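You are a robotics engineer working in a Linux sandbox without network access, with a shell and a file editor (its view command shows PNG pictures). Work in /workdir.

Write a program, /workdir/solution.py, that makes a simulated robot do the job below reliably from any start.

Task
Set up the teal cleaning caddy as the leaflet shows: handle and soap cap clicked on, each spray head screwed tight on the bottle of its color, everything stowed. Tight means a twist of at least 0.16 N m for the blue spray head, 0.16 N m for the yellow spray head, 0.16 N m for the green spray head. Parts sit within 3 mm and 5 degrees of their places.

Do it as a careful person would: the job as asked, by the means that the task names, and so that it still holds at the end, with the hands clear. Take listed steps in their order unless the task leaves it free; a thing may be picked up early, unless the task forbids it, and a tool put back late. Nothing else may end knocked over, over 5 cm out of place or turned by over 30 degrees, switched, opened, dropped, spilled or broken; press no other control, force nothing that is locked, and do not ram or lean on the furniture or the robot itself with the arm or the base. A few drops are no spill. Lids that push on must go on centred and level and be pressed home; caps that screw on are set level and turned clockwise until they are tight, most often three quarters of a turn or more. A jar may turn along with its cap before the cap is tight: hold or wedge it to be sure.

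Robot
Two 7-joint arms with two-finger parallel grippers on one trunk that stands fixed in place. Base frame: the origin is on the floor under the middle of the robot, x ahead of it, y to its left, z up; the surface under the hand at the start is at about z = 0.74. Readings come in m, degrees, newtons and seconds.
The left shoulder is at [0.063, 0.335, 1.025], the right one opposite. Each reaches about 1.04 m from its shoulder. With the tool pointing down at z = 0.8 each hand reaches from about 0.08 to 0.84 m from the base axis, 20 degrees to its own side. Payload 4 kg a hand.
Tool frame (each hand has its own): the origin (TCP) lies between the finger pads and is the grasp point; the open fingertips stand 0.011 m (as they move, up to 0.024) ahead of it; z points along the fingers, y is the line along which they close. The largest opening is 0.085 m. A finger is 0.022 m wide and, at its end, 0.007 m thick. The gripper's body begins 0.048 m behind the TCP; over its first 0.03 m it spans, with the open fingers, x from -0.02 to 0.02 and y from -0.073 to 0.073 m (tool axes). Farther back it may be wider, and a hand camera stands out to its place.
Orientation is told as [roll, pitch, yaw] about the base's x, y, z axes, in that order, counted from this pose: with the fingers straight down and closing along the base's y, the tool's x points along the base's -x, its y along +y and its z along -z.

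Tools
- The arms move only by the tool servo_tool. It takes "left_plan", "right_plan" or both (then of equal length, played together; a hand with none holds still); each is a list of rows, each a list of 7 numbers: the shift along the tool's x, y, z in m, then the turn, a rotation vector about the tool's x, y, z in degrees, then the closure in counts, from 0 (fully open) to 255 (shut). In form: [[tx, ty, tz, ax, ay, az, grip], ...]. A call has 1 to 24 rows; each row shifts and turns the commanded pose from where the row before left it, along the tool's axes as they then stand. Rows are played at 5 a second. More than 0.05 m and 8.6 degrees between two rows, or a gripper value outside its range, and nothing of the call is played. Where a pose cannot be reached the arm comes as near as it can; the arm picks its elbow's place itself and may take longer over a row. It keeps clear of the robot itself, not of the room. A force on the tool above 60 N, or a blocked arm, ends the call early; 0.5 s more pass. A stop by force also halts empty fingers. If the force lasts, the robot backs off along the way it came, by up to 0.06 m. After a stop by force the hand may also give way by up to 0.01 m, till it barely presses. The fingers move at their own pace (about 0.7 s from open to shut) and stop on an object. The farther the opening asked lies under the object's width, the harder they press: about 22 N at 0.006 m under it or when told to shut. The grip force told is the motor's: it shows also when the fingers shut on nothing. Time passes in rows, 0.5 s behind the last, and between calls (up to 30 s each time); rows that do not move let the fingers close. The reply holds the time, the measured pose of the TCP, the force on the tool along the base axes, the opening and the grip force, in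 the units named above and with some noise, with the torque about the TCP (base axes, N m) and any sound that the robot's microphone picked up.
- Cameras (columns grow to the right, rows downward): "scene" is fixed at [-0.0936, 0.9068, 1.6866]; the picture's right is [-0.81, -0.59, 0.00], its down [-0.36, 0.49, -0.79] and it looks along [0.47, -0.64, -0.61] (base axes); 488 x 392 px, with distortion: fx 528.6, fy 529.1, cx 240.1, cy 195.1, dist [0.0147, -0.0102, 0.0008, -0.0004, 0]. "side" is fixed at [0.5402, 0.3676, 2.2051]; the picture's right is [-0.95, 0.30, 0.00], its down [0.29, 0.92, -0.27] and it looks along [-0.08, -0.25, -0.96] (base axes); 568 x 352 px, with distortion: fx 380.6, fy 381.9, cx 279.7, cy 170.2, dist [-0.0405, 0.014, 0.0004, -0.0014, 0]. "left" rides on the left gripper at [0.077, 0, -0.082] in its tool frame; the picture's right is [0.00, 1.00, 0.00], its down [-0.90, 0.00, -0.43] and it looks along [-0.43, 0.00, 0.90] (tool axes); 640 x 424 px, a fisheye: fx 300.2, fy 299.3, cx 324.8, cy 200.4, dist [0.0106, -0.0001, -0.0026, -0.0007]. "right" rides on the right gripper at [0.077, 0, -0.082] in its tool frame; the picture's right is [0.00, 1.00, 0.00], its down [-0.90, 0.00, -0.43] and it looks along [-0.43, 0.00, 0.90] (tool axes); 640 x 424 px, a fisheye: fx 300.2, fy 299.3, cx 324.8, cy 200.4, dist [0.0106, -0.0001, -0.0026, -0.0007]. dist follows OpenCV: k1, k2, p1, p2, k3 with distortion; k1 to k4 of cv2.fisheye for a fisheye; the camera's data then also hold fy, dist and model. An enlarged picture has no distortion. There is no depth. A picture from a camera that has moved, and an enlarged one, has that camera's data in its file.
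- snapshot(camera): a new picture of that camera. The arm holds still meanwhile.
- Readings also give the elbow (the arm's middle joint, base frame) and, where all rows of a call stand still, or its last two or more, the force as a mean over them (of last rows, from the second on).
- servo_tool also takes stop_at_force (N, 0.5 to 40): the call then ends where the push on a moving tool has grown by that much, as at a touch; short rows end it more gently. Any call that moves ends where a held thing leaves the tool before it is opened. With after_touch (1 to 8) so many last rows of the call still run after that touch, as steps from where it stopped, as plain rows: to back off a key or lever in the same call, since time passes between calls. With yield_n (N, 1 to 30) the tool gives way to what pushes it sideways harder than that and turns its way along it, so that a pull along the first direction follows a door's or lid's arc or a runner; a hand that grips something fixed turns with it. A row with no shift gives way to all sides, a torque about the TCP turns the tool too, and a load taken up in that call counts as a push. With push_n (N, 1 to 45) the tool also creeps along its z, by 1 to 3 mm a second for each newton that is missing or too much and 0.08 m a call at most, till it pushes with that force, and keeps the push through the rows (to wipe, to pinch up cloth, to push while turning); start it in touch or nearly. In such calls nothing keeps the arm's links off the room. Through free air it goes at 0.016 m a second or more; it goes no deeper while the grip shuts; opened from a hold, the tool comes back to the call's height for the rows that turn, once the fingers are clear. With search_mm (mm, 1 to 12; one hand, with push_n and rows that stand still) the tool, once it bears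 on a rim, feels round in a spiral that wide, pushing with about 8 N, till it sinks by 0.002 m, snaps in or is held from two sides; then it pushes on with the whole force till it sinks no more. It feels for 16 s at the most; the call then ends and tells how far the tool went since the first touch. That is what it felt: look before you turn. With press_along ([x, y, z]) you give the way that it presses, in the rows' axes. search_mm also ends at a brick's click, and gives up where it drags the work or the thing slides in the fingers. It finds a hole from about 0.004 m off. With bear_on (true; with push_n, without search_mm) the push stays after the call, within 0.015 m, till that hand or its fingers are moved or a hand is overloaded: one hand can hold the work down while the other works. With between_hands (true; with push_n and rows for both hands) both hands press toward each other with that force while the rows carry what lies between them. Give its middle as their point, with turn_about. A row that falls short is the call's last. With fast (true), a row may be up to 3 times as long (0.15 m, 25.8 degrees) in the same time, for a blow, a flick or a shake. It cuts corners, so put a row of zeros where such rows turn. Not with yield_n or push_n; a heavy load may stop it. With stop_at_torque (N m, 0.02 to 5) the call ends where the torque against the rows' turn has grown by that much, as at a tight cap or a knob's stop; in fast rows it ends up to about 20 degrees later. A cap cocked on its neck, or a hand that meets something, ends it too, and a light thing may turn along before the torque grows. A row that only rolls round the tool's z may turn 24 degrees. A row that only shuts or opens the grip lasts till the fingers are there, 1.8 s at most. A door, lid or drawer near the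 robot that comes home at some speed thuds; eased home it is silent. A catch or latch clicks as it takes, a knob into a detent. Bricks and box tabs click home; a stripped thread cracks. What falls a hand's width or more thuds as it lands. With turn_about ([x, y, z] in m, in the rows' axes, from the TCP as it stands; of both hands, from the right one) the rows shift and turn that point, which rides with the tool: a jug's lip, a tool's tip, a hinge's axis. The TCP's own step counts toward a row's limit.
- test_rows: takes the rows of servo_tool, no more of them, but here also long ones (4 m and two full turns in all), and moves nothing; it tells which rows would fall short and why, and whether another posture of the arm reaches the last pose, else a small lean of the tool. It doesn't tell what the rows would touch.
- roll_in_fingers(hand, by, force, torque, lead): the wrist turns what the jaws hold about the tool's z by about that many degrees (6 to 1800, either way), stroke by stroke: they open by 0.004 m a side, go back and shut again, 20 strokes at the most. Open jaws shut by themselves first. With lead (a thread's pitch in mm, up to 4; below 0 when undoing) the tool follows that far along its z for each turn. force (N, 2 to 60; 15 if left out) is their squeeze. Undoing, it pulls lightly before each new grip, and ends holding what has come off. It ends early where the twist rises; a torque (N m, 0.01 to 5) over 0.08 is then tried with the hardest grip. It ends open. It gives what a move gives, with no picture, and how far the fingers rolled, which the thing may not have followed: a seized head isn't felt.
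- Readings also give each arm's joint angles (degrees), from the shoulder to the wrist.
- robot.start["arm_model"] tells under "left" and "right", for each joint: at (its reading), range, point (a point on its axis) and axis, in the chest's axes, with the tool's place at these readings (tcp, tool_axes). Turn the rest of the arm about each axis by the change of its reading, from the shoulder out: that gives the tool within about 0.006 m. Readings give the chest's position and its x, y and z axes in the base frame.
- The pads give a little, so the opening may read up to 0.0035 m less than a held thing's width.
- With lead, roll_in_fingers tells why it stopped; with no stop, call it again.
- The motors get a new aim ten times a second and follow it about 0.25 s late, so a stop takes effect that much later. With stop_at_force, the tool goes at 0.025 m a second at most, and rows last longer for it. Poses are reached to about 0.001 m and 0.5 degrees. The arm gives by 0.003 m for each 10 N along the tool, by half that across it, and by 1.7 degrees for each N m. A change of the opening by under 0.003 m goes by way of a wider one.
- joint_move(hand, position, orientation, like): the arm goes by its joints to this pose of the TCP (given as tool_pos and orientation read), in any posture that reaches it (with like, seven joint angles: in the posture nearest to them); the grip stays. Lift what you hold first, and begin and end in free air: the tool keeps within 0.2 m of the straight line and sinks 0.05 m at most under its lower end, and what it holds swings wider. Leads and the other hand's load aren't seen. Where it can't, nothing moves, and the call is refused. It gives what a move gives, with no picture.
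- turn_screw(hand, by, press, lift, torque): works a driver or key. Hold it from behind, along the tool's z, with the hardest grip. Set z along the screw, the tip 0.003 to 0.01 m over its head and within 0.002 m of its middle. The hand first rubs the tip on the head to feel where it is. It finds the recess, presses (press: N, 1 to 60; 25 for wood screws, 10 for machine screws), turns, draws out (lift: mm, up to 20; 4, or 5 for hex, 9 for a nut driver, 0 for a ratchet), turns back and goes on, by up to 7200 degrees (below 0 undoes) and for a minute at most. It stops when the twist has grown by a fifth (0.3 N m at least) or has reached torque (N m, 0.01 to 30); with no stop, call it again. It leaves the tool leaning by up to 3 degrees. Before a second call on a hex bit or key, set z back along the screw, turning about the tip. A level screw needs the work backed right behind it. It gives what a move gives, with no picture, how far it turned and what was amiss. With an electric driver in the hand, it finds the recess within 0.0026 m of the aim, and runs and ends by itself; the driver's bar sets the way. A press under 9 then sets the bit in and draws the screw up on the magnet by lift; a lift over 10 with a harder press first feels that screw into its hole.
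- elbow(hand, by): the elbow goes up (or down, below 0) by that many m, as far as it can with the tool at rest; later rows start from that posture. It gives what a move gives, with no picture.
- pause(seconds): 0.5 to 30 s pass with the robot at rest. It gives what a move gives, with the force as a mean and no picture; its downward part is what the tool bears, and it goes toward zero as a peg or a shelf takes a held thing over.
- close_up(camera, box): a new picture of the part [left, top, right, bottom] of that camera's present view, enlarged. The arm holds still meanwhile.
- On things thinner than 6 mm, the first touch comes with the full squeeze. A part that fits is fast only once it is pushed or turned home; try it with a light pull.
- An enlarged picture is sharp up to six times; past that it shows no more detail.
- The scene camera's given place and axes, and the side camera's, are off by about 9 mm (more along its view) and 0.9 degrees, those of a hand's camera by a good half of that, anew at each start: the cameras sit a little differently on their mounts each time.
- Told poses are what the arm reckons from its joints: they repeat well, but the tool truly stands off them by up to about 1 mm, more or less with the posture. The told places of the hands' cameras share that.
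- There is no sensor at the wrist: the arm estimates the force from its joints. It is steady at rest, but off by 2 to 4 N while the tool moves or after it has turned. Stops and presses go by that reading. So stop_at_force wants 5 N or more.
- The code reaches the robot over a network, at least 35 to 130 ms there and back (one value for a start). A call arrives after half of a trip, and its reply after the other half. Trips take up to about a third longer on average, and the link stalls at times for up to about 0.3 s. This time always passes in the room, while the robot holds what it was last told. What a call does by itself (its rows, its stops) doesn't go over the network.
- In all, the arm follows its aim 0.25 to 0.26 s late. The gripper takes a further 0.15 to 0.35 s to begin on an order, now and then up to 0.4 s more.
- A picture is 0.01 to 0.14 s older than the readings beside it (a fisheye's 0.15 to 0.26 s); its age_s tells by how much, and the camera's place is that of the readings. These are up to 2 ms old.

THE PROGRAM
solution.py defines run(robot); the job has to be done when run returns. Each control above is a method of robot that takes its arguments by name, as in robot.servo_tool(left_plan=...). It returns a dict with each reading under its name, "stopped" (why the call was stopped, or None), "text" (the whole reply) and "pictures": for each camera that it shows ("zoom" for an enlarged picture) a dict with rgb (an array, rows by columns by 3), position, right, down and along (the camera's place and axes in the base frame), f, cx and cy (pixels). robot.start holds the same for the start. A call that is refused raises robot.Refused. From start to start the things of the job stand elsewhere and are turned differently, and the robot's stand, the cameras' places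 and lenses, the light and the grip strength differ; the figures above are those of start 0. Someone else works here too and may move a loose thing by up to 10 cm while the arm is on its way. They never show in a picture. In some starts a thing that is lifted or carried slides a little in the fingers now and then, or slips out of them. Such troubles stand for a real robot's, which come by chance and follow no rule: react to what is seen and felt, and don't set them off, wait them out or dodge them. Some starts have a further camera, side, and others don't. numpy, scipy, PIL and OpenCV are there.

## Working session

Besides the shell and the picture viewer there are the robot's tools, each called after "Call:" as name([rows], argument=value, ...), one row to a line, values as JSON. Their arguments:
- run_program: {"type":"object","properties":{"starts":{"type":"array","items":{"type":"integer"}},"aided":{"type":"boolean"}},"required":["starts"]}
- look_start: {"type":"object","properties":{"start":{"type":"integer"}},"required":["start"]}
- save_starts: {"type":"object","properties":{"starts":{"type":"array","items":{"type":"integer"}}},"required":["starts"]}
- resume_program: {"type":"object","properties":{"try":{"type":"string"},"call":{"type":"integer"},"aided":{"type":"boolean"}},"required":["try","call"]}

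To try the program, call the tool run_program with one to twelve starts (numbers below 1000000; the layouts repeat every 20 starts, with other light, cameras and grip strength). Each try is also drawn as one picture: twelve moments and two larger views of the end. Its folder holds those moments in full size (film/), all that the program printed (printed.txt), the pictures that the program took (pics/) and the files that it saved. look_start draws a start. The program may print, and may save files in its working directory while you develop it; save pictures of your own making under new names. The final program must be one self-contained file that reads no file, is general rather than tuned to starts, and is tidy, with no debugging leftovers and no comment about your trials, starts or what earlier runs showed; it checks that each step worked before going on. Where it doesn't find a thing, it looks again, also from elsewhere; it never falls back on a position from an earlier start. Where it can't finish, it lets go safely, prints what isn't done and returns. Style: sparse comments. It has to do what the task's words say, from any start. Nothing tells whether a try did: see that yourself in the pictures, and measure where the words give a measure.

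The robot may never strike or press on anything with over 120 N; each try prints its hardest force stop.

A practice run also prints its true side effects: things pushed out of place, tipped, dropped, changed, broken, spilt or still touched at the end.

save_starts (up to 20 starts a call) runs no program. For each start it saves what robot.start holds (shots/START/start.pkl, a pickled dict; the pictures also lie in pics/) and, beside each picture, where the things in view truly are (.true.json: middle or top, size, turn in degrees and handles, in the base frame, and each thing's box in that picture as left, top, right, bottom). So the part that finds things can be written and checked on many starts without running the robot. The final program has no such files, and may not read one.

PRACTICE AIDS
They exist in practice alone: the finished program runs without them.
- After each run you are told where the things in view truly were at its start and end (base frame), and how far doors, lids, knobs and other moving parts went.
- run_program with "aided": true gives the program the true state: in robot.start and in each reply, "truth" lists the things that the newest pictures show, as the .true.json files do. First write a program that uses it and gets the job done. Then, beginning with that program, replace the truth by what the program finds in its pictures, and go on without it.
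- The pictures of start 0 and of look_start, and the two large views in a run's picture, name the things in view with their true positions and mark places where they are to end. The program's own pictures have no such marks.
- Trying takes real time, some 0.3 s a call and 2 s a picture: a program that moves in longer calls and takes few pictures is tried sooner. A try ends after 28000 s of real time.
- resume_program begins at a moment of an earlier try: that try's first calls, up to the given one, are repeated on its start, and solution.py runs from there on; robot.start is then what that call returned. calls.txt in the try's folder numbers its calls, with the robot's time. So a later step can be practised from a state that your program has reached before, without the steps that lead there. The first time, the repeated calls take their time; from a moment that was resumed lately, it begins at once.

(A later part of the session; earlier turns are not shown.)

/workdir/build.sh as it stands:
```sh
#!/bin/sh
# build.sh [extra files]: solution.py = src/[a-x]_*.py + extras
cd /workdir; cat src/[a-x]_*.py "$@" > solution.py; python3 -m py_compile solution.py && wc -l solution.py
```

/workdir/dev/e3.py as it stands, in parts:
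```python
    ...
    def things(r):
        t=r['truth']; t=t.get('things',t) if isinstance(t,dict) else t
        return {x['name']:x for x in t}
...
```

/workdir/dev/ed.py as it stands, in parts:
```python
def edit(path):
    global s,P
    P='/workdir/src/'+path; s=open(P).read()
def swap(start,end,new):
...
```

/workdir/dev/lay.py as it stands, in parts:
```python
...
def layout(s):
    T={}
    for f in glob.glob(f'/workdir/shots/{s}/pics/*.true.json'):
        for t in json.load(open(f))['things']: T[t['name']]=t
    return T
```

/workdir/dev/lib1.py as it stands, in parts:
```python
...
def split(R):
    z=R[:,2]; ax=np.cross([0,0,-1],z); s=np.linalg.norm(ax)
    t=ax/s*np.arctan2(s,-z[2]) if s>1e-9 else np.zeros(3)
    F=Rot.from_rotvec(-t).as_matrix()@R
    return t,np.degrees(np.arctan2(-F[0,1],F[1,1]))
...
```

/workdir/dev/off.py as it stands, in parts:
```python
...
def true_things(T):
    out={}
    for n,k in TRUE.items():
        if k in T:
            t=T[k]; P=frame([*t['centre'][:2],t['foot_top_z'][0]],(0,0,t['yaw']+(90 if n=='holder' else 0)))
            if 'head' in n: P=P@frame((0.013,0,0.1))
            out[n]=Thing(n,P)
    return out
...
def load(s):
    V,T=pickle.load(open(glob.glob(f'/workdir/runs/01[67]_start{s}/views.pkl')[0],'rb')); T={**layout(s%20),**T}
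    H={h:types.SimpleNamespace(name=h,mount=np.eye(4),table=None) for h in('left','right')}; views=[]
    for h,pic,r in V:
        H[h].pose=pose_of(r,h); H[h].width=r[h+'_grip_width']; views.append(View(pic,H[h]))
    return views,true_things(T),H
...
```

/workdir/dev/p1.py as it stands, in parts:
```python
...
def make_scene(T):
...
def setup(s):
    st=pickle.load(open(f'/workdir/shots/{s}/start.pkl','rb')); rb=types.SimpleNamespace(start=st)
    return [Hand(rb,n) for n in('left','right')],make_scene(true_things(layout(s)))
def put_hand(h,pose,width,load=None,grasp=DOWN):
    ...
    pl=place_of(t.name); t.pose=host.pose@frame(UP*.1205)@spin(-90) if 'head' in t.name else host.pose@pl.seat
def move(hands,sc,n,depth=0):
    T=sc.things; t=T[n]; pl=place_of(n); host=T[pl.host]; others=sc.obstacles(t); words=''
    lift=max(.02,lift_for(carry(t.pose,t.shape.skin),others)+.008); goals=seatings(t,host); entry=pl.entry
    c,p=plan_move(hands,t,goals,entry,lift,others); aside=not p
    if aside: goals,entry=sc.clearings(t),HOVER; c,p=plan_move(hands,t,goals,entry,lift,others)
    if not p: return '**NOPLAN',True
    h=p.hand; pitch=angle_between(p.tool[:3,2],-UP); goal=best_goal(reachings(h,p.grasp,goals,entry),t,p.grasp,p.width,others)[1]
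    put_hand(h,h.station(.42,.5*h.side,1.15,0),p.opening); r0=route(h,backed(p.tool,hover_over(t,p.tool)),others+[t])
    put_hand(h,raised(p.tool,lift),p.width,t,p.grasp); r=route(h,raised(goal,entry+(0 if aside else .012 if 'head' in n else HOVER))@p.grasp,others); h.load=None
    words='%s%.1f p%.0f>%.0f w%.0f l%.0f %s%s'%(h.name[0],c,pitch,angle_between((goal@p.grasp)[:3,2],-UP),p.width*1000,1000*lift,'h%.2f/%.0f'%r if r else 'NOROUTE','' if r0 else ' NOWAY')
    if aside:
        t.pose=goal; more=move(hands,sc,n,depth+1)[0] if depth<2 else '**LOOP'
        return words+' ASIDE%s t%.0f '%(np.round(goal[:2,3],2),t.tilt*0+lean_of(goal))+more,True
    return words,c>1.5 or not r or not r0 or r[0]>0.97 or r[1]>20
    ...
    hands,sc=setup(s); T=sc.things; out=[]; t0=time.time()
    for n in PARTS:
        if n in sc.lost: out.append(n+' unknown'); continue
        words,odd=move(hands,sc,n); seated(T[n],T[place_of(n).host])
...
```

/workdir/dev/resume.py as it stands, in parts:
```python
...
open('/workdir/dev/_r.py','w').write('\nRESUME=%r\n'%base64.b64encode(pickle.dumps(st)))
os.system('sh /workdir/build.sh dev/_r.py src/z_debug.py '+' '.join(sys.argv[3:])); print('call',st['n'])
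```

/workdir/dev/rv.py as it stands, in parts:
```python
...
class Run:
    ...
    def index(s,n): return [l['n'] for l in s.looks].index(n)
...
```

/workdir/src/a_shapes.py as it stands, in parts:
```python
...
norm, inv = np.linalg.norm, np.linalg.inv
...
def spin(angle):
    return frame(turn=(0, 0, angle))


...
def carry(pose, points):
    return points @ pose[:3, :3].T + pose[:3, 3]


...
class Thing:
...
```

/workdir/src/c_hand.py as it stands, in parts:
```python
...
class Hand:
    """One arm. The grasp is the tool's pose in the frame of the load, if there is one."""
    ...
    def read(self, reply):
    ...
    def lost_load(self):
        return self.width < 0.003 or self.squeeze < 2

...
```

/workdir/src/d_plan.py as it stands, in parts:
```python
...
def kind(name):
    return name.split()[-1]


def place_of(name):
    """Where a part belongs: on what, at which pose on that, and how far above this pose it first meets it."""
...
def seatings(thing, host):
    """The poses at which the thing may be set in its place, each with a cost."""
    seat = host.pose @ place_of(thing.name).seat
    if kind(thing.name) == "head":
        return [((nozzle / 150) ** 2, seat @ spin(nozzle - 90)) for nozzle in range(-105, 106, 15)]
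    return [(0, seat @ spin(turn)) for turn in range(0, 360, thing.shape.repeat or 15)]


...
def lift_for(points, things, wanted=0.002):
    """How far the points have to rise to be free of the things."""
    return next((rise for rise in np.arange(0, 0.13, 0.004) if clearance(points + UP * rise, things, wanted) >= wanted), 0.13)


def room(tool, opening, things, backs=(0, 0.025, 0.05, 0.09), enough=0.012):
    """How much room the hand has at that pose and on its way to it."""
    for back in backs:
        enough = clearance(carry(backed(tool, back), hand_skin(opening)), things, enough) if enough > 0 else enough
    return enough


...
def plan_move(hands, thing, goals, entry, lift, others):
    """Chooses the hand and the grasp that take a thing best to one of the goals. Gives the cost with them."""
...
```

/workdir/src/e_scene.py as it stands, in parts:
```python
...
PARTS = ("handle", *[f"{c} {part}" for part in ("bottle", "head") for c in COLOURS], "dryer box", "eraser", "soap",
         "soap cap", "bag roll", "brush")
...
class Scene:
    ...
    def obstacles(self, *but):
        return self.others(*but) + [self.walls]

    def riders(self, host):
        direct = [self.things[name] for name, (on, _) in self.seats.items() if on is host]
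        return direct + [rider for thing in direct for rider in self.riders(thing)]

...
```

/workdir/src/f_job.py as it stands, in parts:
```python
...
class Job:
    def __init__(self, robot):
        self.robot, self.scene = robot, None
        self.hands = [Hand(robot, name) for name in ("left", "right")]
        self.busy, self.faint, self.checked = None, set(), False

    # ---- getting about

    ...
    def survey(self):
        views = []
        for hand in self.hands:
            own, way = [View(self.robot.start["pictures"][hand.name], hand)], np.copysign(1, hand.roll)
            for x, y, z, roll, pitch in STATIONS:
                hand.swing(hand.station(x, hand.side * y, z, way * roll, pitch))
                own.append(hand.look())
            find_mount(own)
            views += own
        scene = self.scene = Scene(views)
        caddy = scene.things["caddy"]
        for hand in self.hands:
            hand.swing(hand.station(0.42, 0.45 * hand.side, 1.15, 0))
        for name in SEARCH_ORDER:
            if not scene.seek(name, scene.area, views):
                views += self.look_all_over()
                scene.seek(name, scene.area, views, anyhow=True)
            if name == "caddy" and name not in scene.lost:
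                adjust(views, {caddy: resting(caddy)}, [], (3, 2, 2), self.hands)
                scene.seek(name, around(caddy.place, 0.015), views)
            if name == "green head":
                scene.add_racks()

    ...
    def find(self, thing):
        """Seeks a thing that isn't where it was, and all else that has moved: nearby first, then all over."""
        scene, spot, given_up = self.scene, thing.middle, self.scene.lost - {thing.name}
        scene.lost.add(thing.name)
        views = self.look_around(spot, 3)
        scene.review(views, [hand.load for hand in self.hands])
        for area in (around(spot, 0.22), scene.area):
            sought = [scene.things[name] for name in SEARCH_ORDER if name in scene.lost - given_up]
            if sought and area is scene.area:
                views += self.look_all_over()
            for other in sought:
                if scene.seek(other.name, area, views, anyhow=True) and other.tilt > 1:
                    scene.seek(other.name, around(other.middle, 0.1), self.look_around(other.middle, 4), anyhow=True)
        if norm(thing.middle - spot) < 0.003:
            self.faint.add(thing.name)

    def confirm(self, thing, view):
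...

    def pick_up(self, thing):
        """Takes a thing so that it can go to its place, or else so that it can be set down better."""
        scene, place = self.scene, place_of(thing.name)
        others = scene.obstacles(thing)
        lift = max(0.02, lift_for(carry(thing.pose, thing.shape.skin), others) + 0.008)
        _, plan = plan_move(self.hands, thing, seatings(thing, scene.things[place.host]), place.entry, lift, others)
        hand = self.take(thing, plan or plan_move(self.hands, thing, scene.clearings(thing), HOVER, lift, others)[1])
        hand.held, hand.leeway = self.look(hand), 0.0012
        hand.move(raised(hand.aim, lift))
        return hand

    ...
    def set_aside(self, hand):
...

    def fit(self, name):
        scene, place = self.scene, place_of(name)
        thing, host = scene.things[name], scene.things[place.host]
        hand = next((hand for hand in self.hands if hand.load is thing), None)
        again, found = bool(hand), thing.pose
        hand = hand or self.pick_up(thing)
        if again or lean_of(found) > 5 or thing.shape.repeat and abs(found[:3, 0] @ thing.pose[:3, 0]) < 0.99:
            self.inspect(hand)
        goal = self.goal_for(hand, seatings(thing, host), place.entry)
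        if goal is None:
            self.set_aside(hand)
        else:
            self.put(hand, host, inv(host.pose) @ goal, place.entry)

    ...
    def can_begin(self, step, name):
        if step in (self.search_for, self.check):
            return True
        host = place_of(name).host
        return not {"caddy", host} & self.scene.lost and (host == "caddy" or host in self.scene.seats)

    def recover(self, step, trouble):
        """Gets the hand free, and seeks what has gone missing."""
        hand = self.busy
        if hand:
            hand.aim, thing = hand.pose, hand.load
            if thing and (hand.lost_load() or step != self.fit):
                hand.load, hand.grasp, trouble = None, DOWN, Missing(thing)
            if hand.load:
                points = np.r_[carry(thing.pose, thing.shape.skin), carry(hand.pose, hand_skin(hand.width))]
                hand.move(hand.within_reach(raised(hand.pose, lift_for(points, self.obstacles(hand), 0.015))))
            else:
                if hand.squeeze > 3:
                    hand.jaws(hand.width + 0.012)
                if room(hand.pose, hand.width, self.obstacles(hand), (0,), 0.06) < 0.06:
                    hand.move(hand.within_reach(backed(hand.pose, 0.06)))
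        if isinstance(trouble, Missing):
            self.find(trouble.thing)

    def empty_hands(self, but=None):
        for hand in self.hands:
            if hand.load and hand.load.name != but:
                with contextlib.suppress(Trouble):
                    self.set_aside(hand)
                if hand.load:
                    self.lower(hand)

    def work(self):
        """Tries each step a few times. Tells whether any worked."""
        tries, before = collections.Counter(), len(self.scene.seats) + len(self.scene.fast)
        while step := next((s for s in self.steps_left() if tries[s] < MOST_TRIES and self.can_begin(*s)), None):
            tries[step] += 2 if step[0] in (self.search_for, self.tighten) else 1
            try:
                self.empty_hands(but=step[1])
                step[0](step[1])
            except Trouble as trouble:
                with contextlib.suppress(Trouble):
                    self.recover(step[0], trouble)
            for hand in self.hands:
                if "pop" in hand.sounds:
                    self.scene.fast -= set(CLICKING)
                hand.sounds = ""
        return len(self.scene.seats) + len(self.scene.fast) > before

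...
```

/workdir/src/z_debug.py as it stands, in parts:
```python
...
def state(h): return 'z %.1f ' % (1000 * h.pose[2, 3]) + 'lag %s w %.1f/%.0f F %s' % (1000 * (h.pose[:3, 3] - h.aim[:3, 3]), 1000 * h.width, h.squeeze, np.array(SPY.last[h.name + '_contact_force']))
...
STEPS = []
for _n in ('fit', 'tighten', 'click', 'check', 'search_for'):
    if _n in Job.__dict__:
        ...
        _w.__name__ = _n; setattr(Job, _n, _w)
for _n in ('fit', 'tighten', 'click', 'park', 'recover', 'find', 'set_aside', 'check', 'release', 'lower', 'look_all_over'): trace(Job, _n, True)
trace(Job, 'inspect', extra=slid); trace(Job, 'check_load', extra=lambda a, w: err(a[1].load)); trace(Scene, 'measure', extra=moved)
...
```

```bash
cd /workdir && cat dev/ed.py
python3 - <<'E'
import re
def sub(f,a,b):
    p='/workdir/src/'+f; s=open(p).read(); assert s.count(a)==1,(f,a,s.count(a)); open(p,'w').write(s.replace(a,b))
sub('d_plan.py','backs=(0, 0.025, 0.05, 0.09), enough','backs=(0, 0.025, 0.05, 0.085, 0.12, 0.16), enough')
sub('e_scene.py','''    def riders(self, host):''','''    def foresee(self, thing):
        """The thing's host and the obstacles, as they will stand when its turn comes."""
        later = {"caddy": self.things["caddy"]}
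        for name in PARTS[:PARTS.index(thing.name)]:
            place = place_of(name)
            later[name] = Thing(name, later[place.host].pose @ place.seat @ spin(-90 * (kind(name) == "head")))
        return later[place_of(thing.name).host], [later.get(other.name, other) for other in self.obstacles(thing)]

    def riders(self, host):''')
sub('f_job.py','''    def pick_up(self, thing):
        """Takes a thing so that it can go to its place, or else so that it can be set down better."""
        scene, place = self.scene, place_of(thing.name)
        others = scene.obstacles(thing)
        lift = max(0.02, lift_for(carry(thing.pose, thing.shape.skin), others) + 0.008)
        _, plan = plan_move(self.hands, thing, seatings(thing, scene.things[place.host]), place.entry, lift, others)
        hand''','''    def pick_up(self, thing, goals):
        """Takes a thing so that it can go to one of the goals, or else so that it can be set down better."""
        scene, others = self.scene, self.scene.obstacles(thing)
        lift = max(0.02, lift_for(carry(thing.pose, thing.shape.skin), others) + 0.008)
        _, plan = plan_move(self.hands, thing, goals, place_of(thing.name).entry, lift, others)
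        hand''')
sub('f_job.py','hand = hand or self.pick_up(thing)','hand = hand or self.pick_up(thing, seatings(thing, host))')
sub('f_job.py','''    def fit(self, name):''','''    def make_room(self, name):
        """Sets a part aside that would be hemmed in when its turn comes."""
        thing = self.scene.things[name]
        host, later = self.scene.foresee(thing)
        _, plan = plan_move(self.hands, thing, seatings(thing, host), place_of(name).entry, 0.02, later)
        if not plan or room(plan.tool, plan.opening, later) < 0.005:
            self.set_aside(self.pick_up(thing, []))
        self.unvetted.remove(name)

    def fit(self, name):''')
sub('f_job.py','''        self.busy, self.faint, self.checked = None, set(), False
''','''        self.busy, self.faint, self.checked = None, set(), False
        self.unvetted = list(PARTS[PARTS.index("dryer box"):])
''')
sub('f_job.py','''        scene = self.scene
        for name in ("caddy", *PARTS):''','''        scene = self.scene
        if not scene.seats:
            yield from ((self.make_room, name) for name in self.unvetted if not {"caddy", name} & scene.lost)
        for name in ("caddy", *PARTS):''')
sub('f_job.py','if step in (self.search_for, self.check):','if step in (self.make_room, self.search_for, self.check):')
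sub('f_job.py','(hand.lost_load() or step != self.fit)','(hand.lost_load() or step in (self.click, self.tighten))')
sub('f_job.py','tries[step] += 2 if step[0] in (self.search_for, self.tighten) else 1','tries[step] += 1 if step[0] in (self.fit, self.click) else 2')
sub('f_job.py','self.empty_hands(but=step[1])','self.empty_hands(but=step[0] == self.fit and step[1])')
sub('z_debug.py',"for _n in ('fit', 'tighten', 'click', 'check', 'search_for'):","for _n in ('make_room', 'fit', 'tighten', 'click', 'check', 'search_for'):")
sub('z_debug.py',"for _n in ('fit', 'tighten', 'click', 'park',","for _n in ('make_room', 'fit', 'tighten', 'click', 'park',")
E
cd dev && python3 - <<'E'
s=open('p1.py').read()
s=s.replace("""    return [Hand(rb,n) for n in('left','right')],make_scene(true_things(layout(s)))""","""    sc=make_scene(true_things(layout(s)))
    for r in sorted(glob.glob('/workdir/runs/0[2-9]?_start*/state.pkl'))[::-1]:
        if int(r.split('start')[1].split('/')[0])%20==s and int(r[14:17])>=25:
            try: sc.things['leaflet'].pose=[l for l in pickle.load(open(r,'rb'))[1] if l['things']][0]['things']['leaflet']; break
            except Exception: pass
    return [Hand(rb,n) for n in('left','right')],sc""")
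s=s.replace("def move(hands,sc,n,depth=0):","def move(hands,sc,n,depth=0,early=False):")
s=s.replace("goals=seatings(t,host); entry","goals=[] if early else seatings(t,host); entry")
s=s.replace("more=move(hands,sc,n,depth+1)[0] if depth<2 else '**LOOP'","more='' if early else move(hands,sc,n,depth+1)[0] if depth<2 else '**LOOP'")
s=s.replace("words='%s%.1f p%.0f>%.0f w%.0f l%.0f %s%s'%(h.name[0],c,","words='%s%.1f r%.0f p%.0f>%.0f w%.0f l%.0f %s%s'%(h.name[0],c,1000*room(p.tool,p.opening,others),")
s=s.replace("    for n in PARTS:\n        if n in sc.lost: out","""    for n in PARTS[7:]:
        host,later=sc.foresee(T[n]); _,p=plan_move(hands,T[n],seatings(T[n],host),place_of(n).entry,.02,later)
        if not p or room(p.tool,p.opening,later)<.005: out.append('EARLY '+n+' '+move(hands,sc,n,early=True)[0])
    for n in PARTS:
        if n in sc.lost: out""")
open('p1.py','w').write(s)
E
export OMP_NUM_THREADS=1 OPENBLAS_NUM_THREADS=1; (timeout 570 python3 p1.py 12 16 1 5 8 10 11 > /tmp/p1a.txt 2>&1 & timeout 570 python3 p1.py 0 2 3 4 6 7 9 > /tmp/p1b.txt 2>&1; wait); cat /tmp/p1a.txt /tmp/p1b.txt
```

```text
def edit(path):
    global s,P
    P='/workdir/src/'+path; s=open(P).read()
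def swap(start,end,new):
    global s
    a=s.index(start); b=s.index(end,a) if end else len(s); s=s[:a]+new+s[b:]; open(P,'w').write(s)
def sub(a,b):
    global s
    assert a in s,a
    s=s.replace(a,b); open(P,'w').write(s)
12 114s EARLY soap cap r2.1 r6 p8>8 w26 l20 h0.93/8 ASIDE[ 0.47 -0.44] t0  | dbo l2.9 r6 p8>8 w70 l20 h0.96/7 | eer r3.3 r12 p8>8 w24 l20 h0.93/7
16 86s EARLY eraser r1.3 r12 p16>16 w50 l20 h0.93/9 ASIDE[ 0.5  -0.42] t0  | dbo r3.7 r12 p24>24 w30 l20 h0.96/7 | eer r4.4 r12 p16>16 w24 l20 h0.96/9
1 72s ghe l2.7 r12 p24>24 w19 l112 h0.96/10 | dbo r2.0 r7 p16>16 w30 l20 h0.96/8 | eer r3.0 r12 p8>8 w24 l20 h0.83/7
5 76s eer r2.8 r12 p0>0 w24 l20 h0.93/8 | bbr r2.4 r12 p16>16 w34 l20 h0.96/11
8 84s EARLY eraser r3.5 r12 p40>40 w50 l20 h0.93/11 ASIDE[ 0.62 -0.22] t0  | yhe l2.5 r12 p24>24 w19 l112 h0.96/9 | ghe l5.3 r12 p48>48 w19 l112 h0.96/9 | dbo r1.8 r12 p16>16 w70 l20 h0.96/4 | eer r3.2 r12 p16>16 w24 l20 h0.93/7
10 72s ghe l2.5 r12 p24>24 w19 l112 h0.90/8 | eer r2.9 r12 p0>0 w24 l20 h0.96/8 | bbr l1.6 r12 p24>24 w34 l20 h0.96/7
0 77s ghe l2.6 r12 p24>24 w19 l112 h0.90/4 | eer r3.0 r12 p8>8 w24 l20 h0.93/9
2 99s eer r3.0 r12 p8>8 w24 l20 h0.83/7
3 76s bbo l1.0 r12 p24>24 w27 l20 h1.03/7 | eer r3.1 r10 p0>0 w24 l20 h0.96/10
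4 88s eer l3.2 r12 p0>0 w24 l20 h0.93/7
6 82s ghe l2.4 r12 p24>24 w19 l112 h0.96/10 | eer r3.2 r12 p8>8 w24 l20 h0.93/7
7 70s eer r3.2 r12 p16>16 w24 l20 h0.96/3
9 66s eer r3.0 r12 p16>16 w24 l20 h0.96/7
```

```bash
cd /workdir && grep -n -A8 "FIT eraser" runs/028_start88/log.txt | cut -c1-170 | head -40; cd dev; export OMP_NUM_THREADS=1 OPENBLAS_NUM_THREADS=1; (timeout 570 python3 p1.py 13 14 15  > /tmp/p1a.txt 2>&1 & timeout 570 python3 p1.py 17 18 19 > /tmp/p1b.txt 2>&1; wait); cat /tmp/p1a.txt /tmp/p1b.txt
```

```text
396: 323   635 FIT eraser
397- 323   635   plan_move eraser 0.036 0.02 -> (inf None) 
398- 323   635   plan_move eraser 0.025 0.02 -> (3.178 right pitch 40 w 50 open 80 roll -96) 
399- 327   650   travel right [ 855.4 -304.7  878.3] -> None [ -9.  70.  12.  29. -52.  73. -97.]
400- 328   650   measure eraser 0.3 -> (0.773 66) by [-0.7  2.3 -0. ] -0.7 err [0.2 2.5 0.4] yaw -0.1 tilt 0.0/0
401- 330   653   feel right [ 854.6 -302.3  835.2] 10 -> False z 835.3 lag [-0.2  0.4  0.1] w 80.3/0 F [-0.1 -0.1  0.1]
402- 332   654   measure eraser 0.3 -> (0.6832 64) by [-0.3 -0.2  0. ] 0.0 err [-0.   2.3  0.4] yaw -0.0 tilt 0.0/0
403- 333   656   jaws right 0 -> None z 835.6 lag [ 0.9 -0.5  0.4] w 50.1/27 F [ 0.3 -0.4  1.6]
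404- 336   659 SET_ASIDE right
--
426: 351   700 FIT eraser
427- 351   700   plan_move eraser 0.036 0.02 -> (2.218 right pitch 8 w 24 open 54 roll -20) 
428- 351   700 PARK right
429- 352   709   travel right [ 420. -520. 1150.] -> None [  6.  15.  47.  74. -11.  96.  12.]
430- 354   716   travel right [ 648.3 -258.   883.4] -> None [ 10.  41.   3.  78.   1.  54. -18.]
431- 355   716   measure eraser 0.18 -> (0.583 120) by [-0.4  0.  -0.1] 0.0 err [-0.6  0.8 -0. ] yaw 0.1 tilt 0.1/0
432- 357   720   feel right [ 647.9 -257.9  847.5] 10 -> False z 847.0 lag [ 0.1  0.1 -0.5] w 54.0/0 F [ 0.1 -1.3  0.8]
433- 359   721   measure eraser 0.18 -> (0.7515 120) by [-0.3  0.  -0.1] 0.1 err [-0.9  0.8 -0.2] yaw 0.2 tilt 0.1/0
434- 360   722   jaws right 0 -> None z 847.3 lag [ 0.2  0.1 -0.2] w 24.1/27 F [-0.9 -0.8  0.6]
13 68s ghe l2.3 r12 p24>24 w19 l112 h0.89/8 | eer r3.0 r12 p16>16 w24 l20 h0.83/8
14 66s eer r3.2 r12 p8>8 w24 l20 h0.83/6
15 59s eer r3.1 r12 p8>8 w24 l20 h0.83/7
17 73s ghe l1.9 r12 p24>24 w19 l112 h0.96/9 | eer r3.2 r12 p8>8 w24 l20 h0.83/7
18 64s yhe l1.8 r12 p16>16 w19 l112 h0.96/8 | ghe l2.7 r12 p32>32 w19 l112 h0.96/4 | eer r3.0 r12 p16>16 w24 l20 h0.93/7
19 63s eer r3.2 r12 p0>0 w24 l20 h0.96/9
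```

```bash
cd /workdir && python3 - <<'E'
import sys; sys.path.insert(0,'dev')
from ed import *
edit('f_job.py')
sub('''        if norm(thing.middle - spot) < 0.003:
            self.faint.add(thing.name)
''','')
sub('''        if isinstance(trouble, Missing):
            self.find(trouble.thing)
''','''        if isinstance(trouble, Missing):
            thing, before = trouble.thing, trouble.thing.middle
            self.find(thing)
            if norm(thing.middle - before) < 0.003:
                self.faint.add(thing.name)
''')
E
sh build.sh src/z_debug.py && python3 dev/undef.py | head -40
```

```text
2040 solution.py
unused local sight {'weight'}
unused local match {'total'}
unused []
attrs {'host', 'opening', 'entry'}
long [735, 759, 930, 1079, 1108, 1187, 1381, 1443, 1447, 1461, 1595]
```

Call:
run_program(starts=[92,82,84,86], aided=true)

```text
start 92: the program ran to its end; ended at 1162 s after 560 calls; force stops 0; side effects: none; picture: runs/029_start92/film.png
truly, at the start (base frame, m): cleaning caddy middle [0.511, 0.065, 0.77], turned -90.0 degrees; blue spray bottle middle [0.402, 0.282, 0.808], turned -110.0 degrees; yellow spray bottle middle [0.523, 0.283, 0.808], turned 26.0 degrees; green spray bottle middle [0.36, 0.19, 0.808], turned 30.0 degrees; dryer sheet box middle [0.643, 0.051, 0.79], turned -107.0 degrees; eraser pad middle [0.556, -0.419, 0.787], turned 2.0 degrees; soap bottle middle [0.333, -0.015, 0.791], turned -87.0 degrees; trash bag roll middle [0.511, -0.172, 0.787], turned 12.0 degrees; scrub brush middle [0.434, -0.114, 0.789], turned 147.0 degrees; caddy handle middle [0.45, -0.332, 0.826], turned -4.0 degrees; blue spray head middle [0.383, 0.478, 0.84], turned -95.0 degrees; yellow spray head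 middle [0.468, 0.471, 0.84], turned -95.0 degrees; green spray head middle [0.552, 0.463, 0.84], turned -95.0 degrees; soap cap middle [0.647, -0.033, 0.75], turned 137.0 degrees; drying stand middle [0.466, 0.457, 0.8], turned -95.0 degrees
truly, at the end (base frame, m): cleaning caddy middle [0.508, 0.069, 0.77], turned -91.0 degrees; blue spray bottle middle [0.556, 0.15, 0.812], turned -121.0 degrees; yellow spray bottle middle [0.557, 0.068, 0.812], turned 3.0 degrees; green spray bottle middle [0.555, -0.012, 0.812], turned 38.0 degrees; dryer sheet box middle [0.46, 0.161, 0.794], turned -91.0 degrees; eraser pad middle [0.459, 0.099, 0.791], turned 89.0 degrees; soap bottle middle [0.457, 0.054, 0.795], turned -58.0 degrees; trash bag roll middle [0.457, 0.006, 0.791], turned 57.0 degrees; scrub brush middle [0.457, -0.037, 0.793], turned 176.0 degrees; caddy handle middle [0.508, 0.069, 0.825], turned 89.0 degrees; blue spray head middle [0.569, 0.15, 0.845], turned 180.0 degrees; yellow spray head middle [0.57, 0.068, 0.845], turned 180.0 degrees; green spray head middle [0.568, -0.012, 0.845], turned -180.0 degrees; soap cap middle [0.457, 0.054, 0.844], turned 46.0 degrees; drying stand middle [0.466, 0.457, 0.8], turned -95.0 degrees; slotted holder middle [0.45, -0.331, 0.758], turned -93.0 degrees
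The caddy is set up.

start 82: the program ran to its end; ended at 932 s after 458 calls; force stops 0; side effects: none; picture: runs/029_start82/film.png
truly, at the start (base frame, m): cleaning caddy middle [0.511, -0.035, 0.77], turned -90.0 degrees; blue spray bottle middle [0.33, 0.271, 0.808], turned 7.0 degrees; yellow spray bottle middle [0.767, 0.262, 0.808], turned 96.0 degrees; green spray bottle middle [0.464, 0.182, 0.808], turned -6.0 degrees; dryer sheet box middle [0.552, -0.235, 0.79], turned -82.0 degrees; eraser pad middle [0.389, -0.074, 0.787], turned -171.0 degrees; soap bottle middle [0.352, 0.077, 0.791], turned -145.0 degrees; trash bag roll middle [0.648, -0.482, 0.787], turned -64.0 degrees; scrub brush middle [0.642, -0.159, 0.789], turned 141.0 degrees; caddy handle middle [0.648, -0.384, 0.826], turned 18.0 degrees; blue spray head middle [0.415, 0.299, 0.84], turned -90.0 degrees; yellow spray head middle [0.5, 0.299, 0.84], turned -90.0 degrees; green spray head middle [0.585, 0.3, 0.84], turned -90.0 degrees; soap cap middle [0.347, -0.164, 0.75], turned 115.0 degrees; drying stand middle [0.5, 0.286, 0.8], turned -90.0 degrees
truly, at the end (base frame, m): cleaning caddy middle [0.514, -0.034, 0.77], turned -90.0 degrees; blue spray bottle middle [0.562, 0.049, 0.812], turned 22.0 degrees; yellow spray bottle middle [0.562, -0.034, 0.812], turned 97.0 degrees; green spray bottle middle [0.561, -0.116, 0.812], turned -5.0 degrees; dryer sheet box middle [0.464, 0.058, 0.794], turned 90.0 degrees; eraser pad middle [0.465, -0.004, 0.791], turned 90.0 degrees; soap bottle middle [0.464, -0.05, 0.795], turned -130.0 degrees; trash bag roll middle [0.464, -0.097, 0.791], turned 11.0 degrees; scrub brush middle [0.463, -0.141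, 0.793], turned -129.0 degrees; caddy handle middle [0.514, -0.034, 0.825], turned 90.0 degrees; blue spray head middle [0.575, 0.049, 0.845], turned -179.0 degrees; yellow spray head middle [0.575, -0.034, 0.845], turned -180.0 degrees; green spray head middle [0.574, -0.116, 0.845], turned 180.0 degrees; soap cap middle [0.464, -0.05, 0.844], turned 85.0 degrees; drying stand middle [0.5, 0.286, 0.8], turned -90.0 degrees
The caddy is set up.

start 84: the program ran to its end; ended at 1033 s after 517 calls; force stops 0; side effects: none; picture: runs/029_start84/film.png
truly, at the start (base frame, m): cleaning caddy middle [0.476, 0.099, 0.77], turned -5.0 degrees; blue spray bottle middle [0.355, 0.36, 0.808], turned 69.0 degrees; yellow spray bottle middle [0.544, 0.252, 0.808], turned 102.0 degrees; green spray bottle middle [0.454, 0.255, 0.808], turned 78.0 degrees; dryer sheet box middle [0.534, -0.092, 0.79], turned -100.0 degrees; eraser pad middle [0.483, -0.19, 0.787], turned 28.0 degrees; soap bottle middle [0.43, -0.058, 0.791], turned 40.0 degrees; trash bag roll middle [0.745, -0.196, 0.787], turned 69.0 degrees; scrub brush middle [0.579, -0.201, 0.789], turned 104.0 degrees; caddy handle middle [0.598, -0.376, 0.826], turned 11.0 degrees; blue spray head middle [0.54, 0.39, 0.84], turned -55.0 degrees; yellow spray head middle [0.609, 0.439, 0.84], turned -55.0 degrees; green spray head middle [0.679, 0.487, 0.84], turned -55.0 degrees; soap cap middle [0.608, -0.061, 0.75], turned 95.0 degrees; drying stand middle [0.617, 0.428, 0.8], turned -55.0 degrees; leaflet middle [0.776, 0.08, 0.873], turned -93.0 degrees
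truly, at the end (base frame, m): cleaning caddy middle [0.497, 0.096, 0.77], turned -6.0 degrees; blue spray bottle middle [0.419, 0.152, 0.812], turned 34.0 degrees; yellow spray bottle middle [0.501, 0.143, 0.812], turned 170.0 degrees; green spray bottle middle [0.583, 0.135, 0.812], turned 82.0 degrees; dryer sheet box middle [0.402, 0.056, 0.794], turned 174.0 degrees; eraser pad middle [0.464, 0.049, 0.791], turned -6.0 degrees; soap bottle middle [0.509, 0.045, 0.795], turned 21.0 degrees; trash bag roll middle [0.556, 0.041, 0.791], turned 139.0 degrees; scrub brush middle [0.602, 0.036, 0.793], turned 68.0 degrees; caddy handle middle [0.497, 0.096, 0.825], turned -6.0 degrees; blue spray head middle [0.421, 0.165, 0.845], turned -96.0 degrees; yellow spray head middle [0.502, 0.156, 0.845], turned -95.0 degrees; green spray head middle [0.584, 0.148, 0.845], turned -95.0 degrees; soap cap middle [0.509, 0.045, 0.844], turned 105.0 degrees; drying stand middle [0.617, 0.428, 0.8], turned -55.0 degrees; slotted holder middle [0.598, -0.375, 0.758], turned -79.0 degrees
The caddy is set up.

start 86: the program ran to its end; ended at 898 s after 453 calls; force stops 0; side effects: none; picture: runs/029_start86/film.png
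truly, at the start (base frame, m): cleaning caddy middle [0.561, 0.016, 0.77], turned -92.0 degrees; blue spray bottle middle [0.48, 0.409, 0.808], turned 51.0 degrees; yellow spray bottle middle [0.652, 0.234, 0.808], turned -31.0 degrees; green spray bottle middle [0.435, 0.227, 0.808], turned 149.0 degrees; dryer sheet box middle [0.413, -0.294, 0.79], turned 2.0 degrees; eraser pad middle [0.622, -0.206, 0.787], turned -2.0 degrees; soap bottle middle [0.406, -0.152, 0.791], turned 59.0 degrees; trash bag roll middle [0.397, -0.029, 0.787], turned -82.0 degrees; scrub brush middle [0.427, -0.229, 0.789], turned 16.0 degrees; caddy handle middle [0.532, -0.411, 0.826], turned 17.0 degrees; blue spray head middle [0.59, 0.378, 0.84], turned -92.0 degrees; yellow spray head middle [0.675, 0.375, 0.84], turned -92.0 degrees; green spray head middle [0.76, 0.373, 0.84], turned -92.0 degrees; soap cap middle [0.49, -0.229, 0.75], turned 1.0 degrees; slotted holder middle [0.532, -0.41, 0.758], turned -73.0 degrees
truly, at the end (base frame, m): cleaning caddy middle [0.562, 0.015, 0.77], turned -92.0 degrees; blue spray bottle middle [0.613, 0.096, 0.812], turned 11.0 degrees; yellow spray bottle middle [0.61, 0.013, 0.812], turned -44.0 degrees; green spray bottle middle [0.606, -0.07, 0.812], turned 145.0 degrees; dryer sheet box middle [0.516, 0.108, 0.794], turned 88.0 degrees; eraser pad middle [0.514, 0.048, 0.791], turned -92.0 degrees; soap bottle middle [0.512, 0.0, 0.795], turned 58.0 degrees; trash bag roll middle [0.51, -0.045, 0.791], turned -69.0 degrees; scrub brush middle [0.508, -0.091, 0.793], turned 28.0 degrees; caddy handle middle [0.562, 0.015, 0.825], turned 88.0 degrees; blue spray head middle [0.626, 0.095, 0.845], turned 178.0 degrees; yellow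 spray head middle [0.624, 0.013, 0.845], turned 178.0 degrees; green spray head middle [0.619, -0.071, 0.845], turned 178.0 degrees; soap cap middle [0.512, 0.0, 0.844], turned 14.0 degrees; slotted holder middle [0.532, -0.41, 0.758], turned -73.0 degrees
The caddy is set up.
```

```bash
cd /workdir && rm -rf src_bak3 && cp -r src src_bak3 && cat dev/lg.sh && for s in 92 82 84 86; do echo "== $s"; grep -nE "TROUBLE|TRUTH|REFUSED|CRASH|END|SET_ASIDE|FIND|heard: (thud|pop|crack)" runs/029_start$s/log.txt | cut -c1-150 | head -30; done
```

```text
#!/bin/sh
# lg.sh RUNPREFIX [pattern]: the notable lines of the logs
for d in /workdir/runs/$1*; do echo "== $(basename $d)"; grep -E "${2:-TROUBLE|TRUTH|CRASH|REFUSED|END|FIND|Error}" $d/log.txt | cut -c1-${W:-170} | sed -E 's/ +/ /g' | head -${N:-25}; done
== 92
64:  24    82 SET_ASIDE right
70:  30    98 FIND soap cap
103:  52   152 TROUBLE the handle has slid
180: 132   293 TROUBLE the green bottle has slid
266: 206   445   TRUTH blue spray head moved [ 0.  0. -6.] yaw 1 tilt 0
332: 257   558   TRUTH yellow spray head moved [ 2. -2. -6.] yaw -1 tilt 0
398: 311   681   TRUTH green spray head moved [-1.  1. -6.] yaw 0 tilt 0
414: 331   723 TROUBLE the dryer box has slid
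423: 340   747 SET_ASIDE left
429: 345   760 FIND dryer box
521: 451   950 TROUBLE the caddy isn't where it was
523: 452   952 FIND caddy
624: 560  1162 END cpu 237
== 82
75:  29    80 TROUBLE the handle has slid
238: 183   376   TRUTH blue spray head moved [ 1.  1. -6.] yaw 1 tilt 0
306: 236   496   TRUTH yellow spray head moved [ 0. -1. -6.] yaw 0 tilt 0
374: 294   628   TRUTH green spray head moved [ 5.  7. -6.] yaw 30 tilt 0
532: 458   932 END cpu 198
== 84
90:  43   103 TROUBLE the handle didn't go in
95:  50   115   TRUTH cleaning caddy moved [21. -2.  0.] yaw 0 tilt 0
102:  54   124 TROUBLE the caddy isn't where it was
104:  55   126 FIND caddy
282: 217   429   TRUTH blue spray head moved [ 3.  2. -6.] yaw -15 tilt 0
352: 267   535   TRUTH yellow spray head moved [ 2. -3. -6.] yaw -14 tilt 0
421: 317   642   TRUTH green spray head moved [ 3. -1. -6.] yaw -15 tilt 0
524: 438   863 TROUBLE the bag roll isn't where it was
526: 439   864 FIND bag roll
602: 517  1033 END cpu 205
== 86
71:  26    79 TROUBLE the handle has slid
222: 167   345   TRUTH blue spray head moved [ 1.  2. -6.] yaw 0 tilt 0
288: 217   457   TRUTH yellow spray head moved [-1.  1. -6.] yaw 0 tilt 0
360: 277   590   TRUTH green spray head moved [ 1.  3. -6.] yaw 15 tilt 0
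514: 453   898 END cpu 182
```

View /workdir/runs/029_start84/film.png

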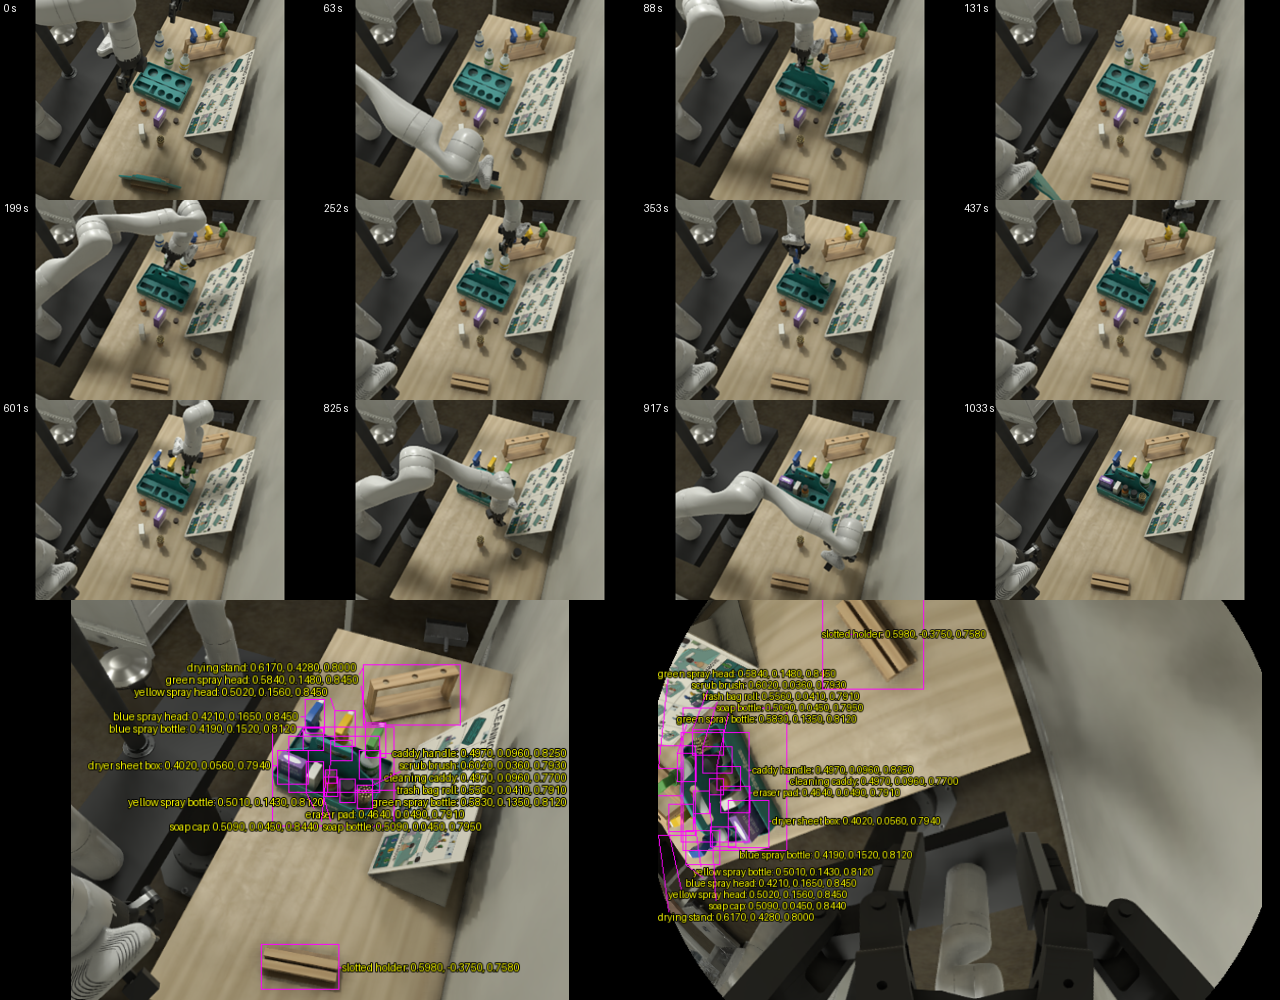

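```bash
cd /workdir && sed -n 58,140p runs/029_start84/log.txt | grep -v note | cut -c1-175 | sed -E 's/ +/ /g'
```

```text
 14 29 plan_move bag roll 0.036 0.02 -> (0.8364 right pitch 8 w 34 open 64 roll -111) 
 14 29 MAKE_ROOM brush
 14 29 plan_move brush 0.036 0.02 -> (0.436 right pitch 8 w 34 open 64 roll 1) 
 14 29 FIT handle
 14 29 plan_move handle 0.056 0.044 -> (0.4429 right pitch 0 w 14 open 44 roll 16) 
 15 63 travel right [ 599.1 -376. 955.8] -> None [-6. 36. -2. 73. 1. 71. 15.]
 16 63 measure handle 0.3 -> (0.5821 194) by [ 0.2 -2.1 -0. ] 0.4 err [ 1.3 -2.1 0.2] yaw 0.6 tilt 0.0/1
 18 67 feel right [ 599.3 -378.1 909.2] 10 -> False z 909.1 lag [ 0.5 -0. -0.1] w 44.1/0 F [ 0.3 -0.6 2. ]
 20 68 measure handle 0.3 -> (0.4986 208) by [ 1. 0.6 -0. ] 0.2 err [ 2.2 -1.5 0.2] yaw 0.7 tilt 0.0/1
 21 70 jaws right 0 -> None z 909.2 lag [ 0.5 0.2 -0. ] w 13.9/34 F [0. 0.2 2. ]
 24 77 travel right [474.8 99.4 988.2] -> None [ 45. 43. -3. 54. 2. 83. -52.]
 25 77 measure caddy 0.42 -> (0.6112 247) by [ 0.6 -0.7 -0. ] 0.0 err [-0.1 -0.3 -0.3] yaw 0.2 tilt 0.0/0
 25 77 slide_of handle -> 0.0009017 
 25 77 check_load right -> None err [ 1.2 -1. -0.2] yaw 0.4 tilt 0.2/1
 27 80 feel right [475.5 98.7 969.2] -> False z 968.7 lag [-0.3 -0. -0.5] w 13.9/35 F [ 0.7 -0.1 -0.1]
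 29 82 measure caddy 0.42 -> (0.6198 231) by [ 0.1 -0.2 -0.1] -0.0 err [ 0. -0.5 -0.4] yaw 0.1 tilt 0.0/0
 29 82 slide_of handle -> 0.0006605 
 29 82 check_load right -> None err [ 1.8 -1. -0.9] yaw 0.4 tilt 0.2/1
 31 85 stopped: stopped in row 9 (right hand): touch
 31 85 feel right [475.5 98.5 904.1] -> True z 942.0 lag [0. 0. 0.] w 13.9/35 F [-1.2 0.2 -2.7]
 33 88 stopped: stopped in row 3 (right hand): touch
 33 88 feel right [475.4 96.5 904.1] -> True z 941.8 lag [0. 0. 0.] w 13.9/35 F [-0.1 0.5 -1.2]
 35 91 stopped: stopped in row 3 (right hand): touch
 35 91 feel right [475.7 100.5 904.1] -> True z 941.4 lag [0. 0. 0.] w 13.9/35 F [ 0.2 -0.6 1.7]
 37 94 stopped: stopped in row 3 (right hand): touch
 37 94 feel right [475.4 96.5 904.1] -> True z 941.0 lag [0. 0. 0.] w 13.9/34 F [-0.6 -0.1 -0.4]
 39 97 stopped: stopped in row 3 (right hand): touch
 39 97 feel right [475.7 100.5 904.1] -> True z 940.8 lag [0. 0. 0.] w 13.9/36 F [-0.4 -0.1 0.3]
 41 100 stopped: stopped in row 5 (right hand): touch
 41 100 feel right [475.4 96.5 904.1] -> True z 932.3 lag [0. 0. 0.] w 13.9/34 F [-1.2 0.1 0.7]
 43 103 stopped: stopped in row 3 (right hand): touch
 43 103 feel right [475.7 100.5 904.1] -> True z 932.1 lag [0. 0. 0.] w 13.9/35 F [-0.8 -0.1 0.9]
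 43 103 TROUBLE the handle didn't go in
 43 103 RECOVER 
 46 107 FIT handle
 48 111 travel right [ 479.5 -50. 1123.5] -> None [ 32. 27. -3. 57. 1. 96. -35.]
 49 115 travel left [ 479.6 158.2 1152.2] -> None [ -6. 17. 5. 89. -53. 90. -70.]
 50 115 TRUTH cleaning caddy moved [21. -2. 0.] yaw 0 tilt 0
 51 115 PARK left
 52 120 travel left [ 420. 520. 1150.] -> None [-20. 13. 10. 73. -2. 95. 3.]
 52 120 check_load right -> None err [-12.4 0.1 -1.3] yaw -0.2 tilt 0.3/13
 52 120 inspect right -> 0.6949 handle base [30.6 0.1 -3. ] turn [-0. 13.1 0.1] err [-0.1 0. -0.4] yaw -0.3 tilt 12.9/13
 53 124 travel right [482.1 97.9 988. ] -> None [ 39. 53. -4. 36. -6. 101. -48.]
 54 124 measure caddy 0.42 -> (0.2751 237) by [0. 0. 0.] -0.0 err [-21. 1.5 -0.4] yaw 0.1 tilt 0.0/0
 54 124 TROUBLE the caddy isn't where it was
 54 124 RECOVER 
 55 126 FIND caddy
 55 126 PARK right
 57 133 travel right [ 420. -470. 1150.] -> None [-12. 10. 13. 77. -2. 94. 2.]
 59 138 travel left [ 514.8 165.6 1063.5] -> None [ 19. 24. 2. 72. -5. 84. -76.]
 62 144 travel left [ 543.1 59.7 1063.5] -> None [ 23. 39. -16. 48. 10. 98. -4.]
 64 148 travel left [ 437.3 31.3 1063.5] -> None [ 19. 29. -38. 72. 21. 87. 65.]
 65 148 measure blue head -> (0.7114 123) by [0.4 1.1 0. ] -1.5 err [-0.2 1.4 0.5] yaw -1.1 tilt 0.0/0
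 65 148 measure yellow head -> (0.7013 118) by [ 0.2 1.9 -0. ] 0.7 err [0. 2. 0.4] yaw 0.5 tilt 0.0/0
 65 148 measure green head -> (0.5905 104) by [ 0.1 1.3 -0. ] 0.1 err [-0.4 2.9 0.4] yaw -0.2 tilt 0.0/0
 65 148 measure blue bottle -> (0.7106 321) by [-0.1 0.9 0.2] -0.0 err [-0.9 1.7 0.4] yaw 0.0 tilt 0.0/0
 65 148 measure yellow bottle -> (0.7453 353) by [0. 0.6 0.3] -0.0 err [-0.1 1.9 0.5] yaw 0.0 tilt 0.0/0
 65 148 measure green bottle -> (0.6774 412) by [0.2 0.9 0.2] -0.0 err [-0.6 1.6 0.5] yaw 0.0 tilt 0.0/0
 65 148 measure dryer box -> (0.7642 202) by [ 0.4 0.8 -0.1] 0.3 err [ 0.5 1.5 -0. ] yaw -0.1 tilt 0.0/0
 65 148 measure soap -> (0.7266 206) by [ 0.1 0.8 -0.1] -0.0 err [ 0. 1.2 -0.1] yaw 0.0 tilt 0.0/0
 65 148 measure bag roll -> (0.7622 98) by [ 0.1 1.5 -0. ] -0.0 err [1.1 2.3 0.4] yaw 0.0 tilt 0.0/0
 65 148 measure eraser -> (0.7603 122) by [ 0.4 1.2 -0.1] -0.8 err [0.3 2.4 0.2] yaw -0.0 tilt 0.0/0
 65 148 measure brush -> (0.7421 55) by [0.7 1.3 0. ] 0.0 err [0.8 1. 0.1] yaw 0.0 tilt 0.0/0
 65 148 measure soap cap -> (0.6594 73) by [ 0. 1.1 -0.1] 0.0 err [ 0.7 1.7 -0.3] yaw 0.0 tilt 0.0/0
 65 148 search caddy [ 0. 0. 740.] -> (caddy 0.7621) 
 65 148 seek caddy -> True err [-0.2 1.8 -0.2] yaw -0.1 tilt 0.0/0
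 65 148 FIT handle
 65 148 PARK left
 68 163 travel left [ 420. 520. 1150.] -> None [-26. 13. 3. 73. -1. 94. 1.]
 69 167 travel right [ 486.1 -50.5 1093.3] -> None [ 28. 37. -4. 46. -6. 107. -36.]
 72 174 travel left [ 480. 158.2 1122.4] -> None [-14. 19. -5. 92. -51. 84. -68.]
 74 174 PARK left
 77 181 travel left [ 420. 520. 1150.] -> None [-27. 13. 2. 73. -0. 95. 0.]
 77 181 check_load right -> None err [-0. 0.1 -1.1] yaw 0.3 tilt 0.2/0
 77 181 inspect right -> 0.7062 handle base [ 0.2 0. -0.1] turn [-0. -0. 0.] err [ 0.2 0.1 -1. ] yaw 0.2 tilt 0.2/0
 79 186 travel right [502.7 98.2 988.1] -> None [ 39. 56. -3. 28. -7. 105. -47.]
 80 186 measure caddy 0.42 -> (0.6397 227) by [ 0.2 -1.4 -0.1] -0.1 err [ 0. 0.4 -0.3] yaw -0.2 tilt 0.0/0
 80 186 slide_of handle -> 0.001056 
 80 186 check_load right -> None err [-0. -0.2 -1. ] yaw -0.2 tilt 0.1/0
 82 189 feel right [502.9 96.8 969. ] -> False z 969.1 lag [-0. 0.5 0.1] w 13.9/34 F [ 0.3 -0.5 -0.6]
 84 190 measure caddy 0.42 -> (0.6247 225) by [-0.3 -0.2 -0. ] -0.0 err [-0.2 0.2 -0.3] yaw -0.2 tilt 0.0/0
 84 190 slide_of handle -> 0.001171 
```

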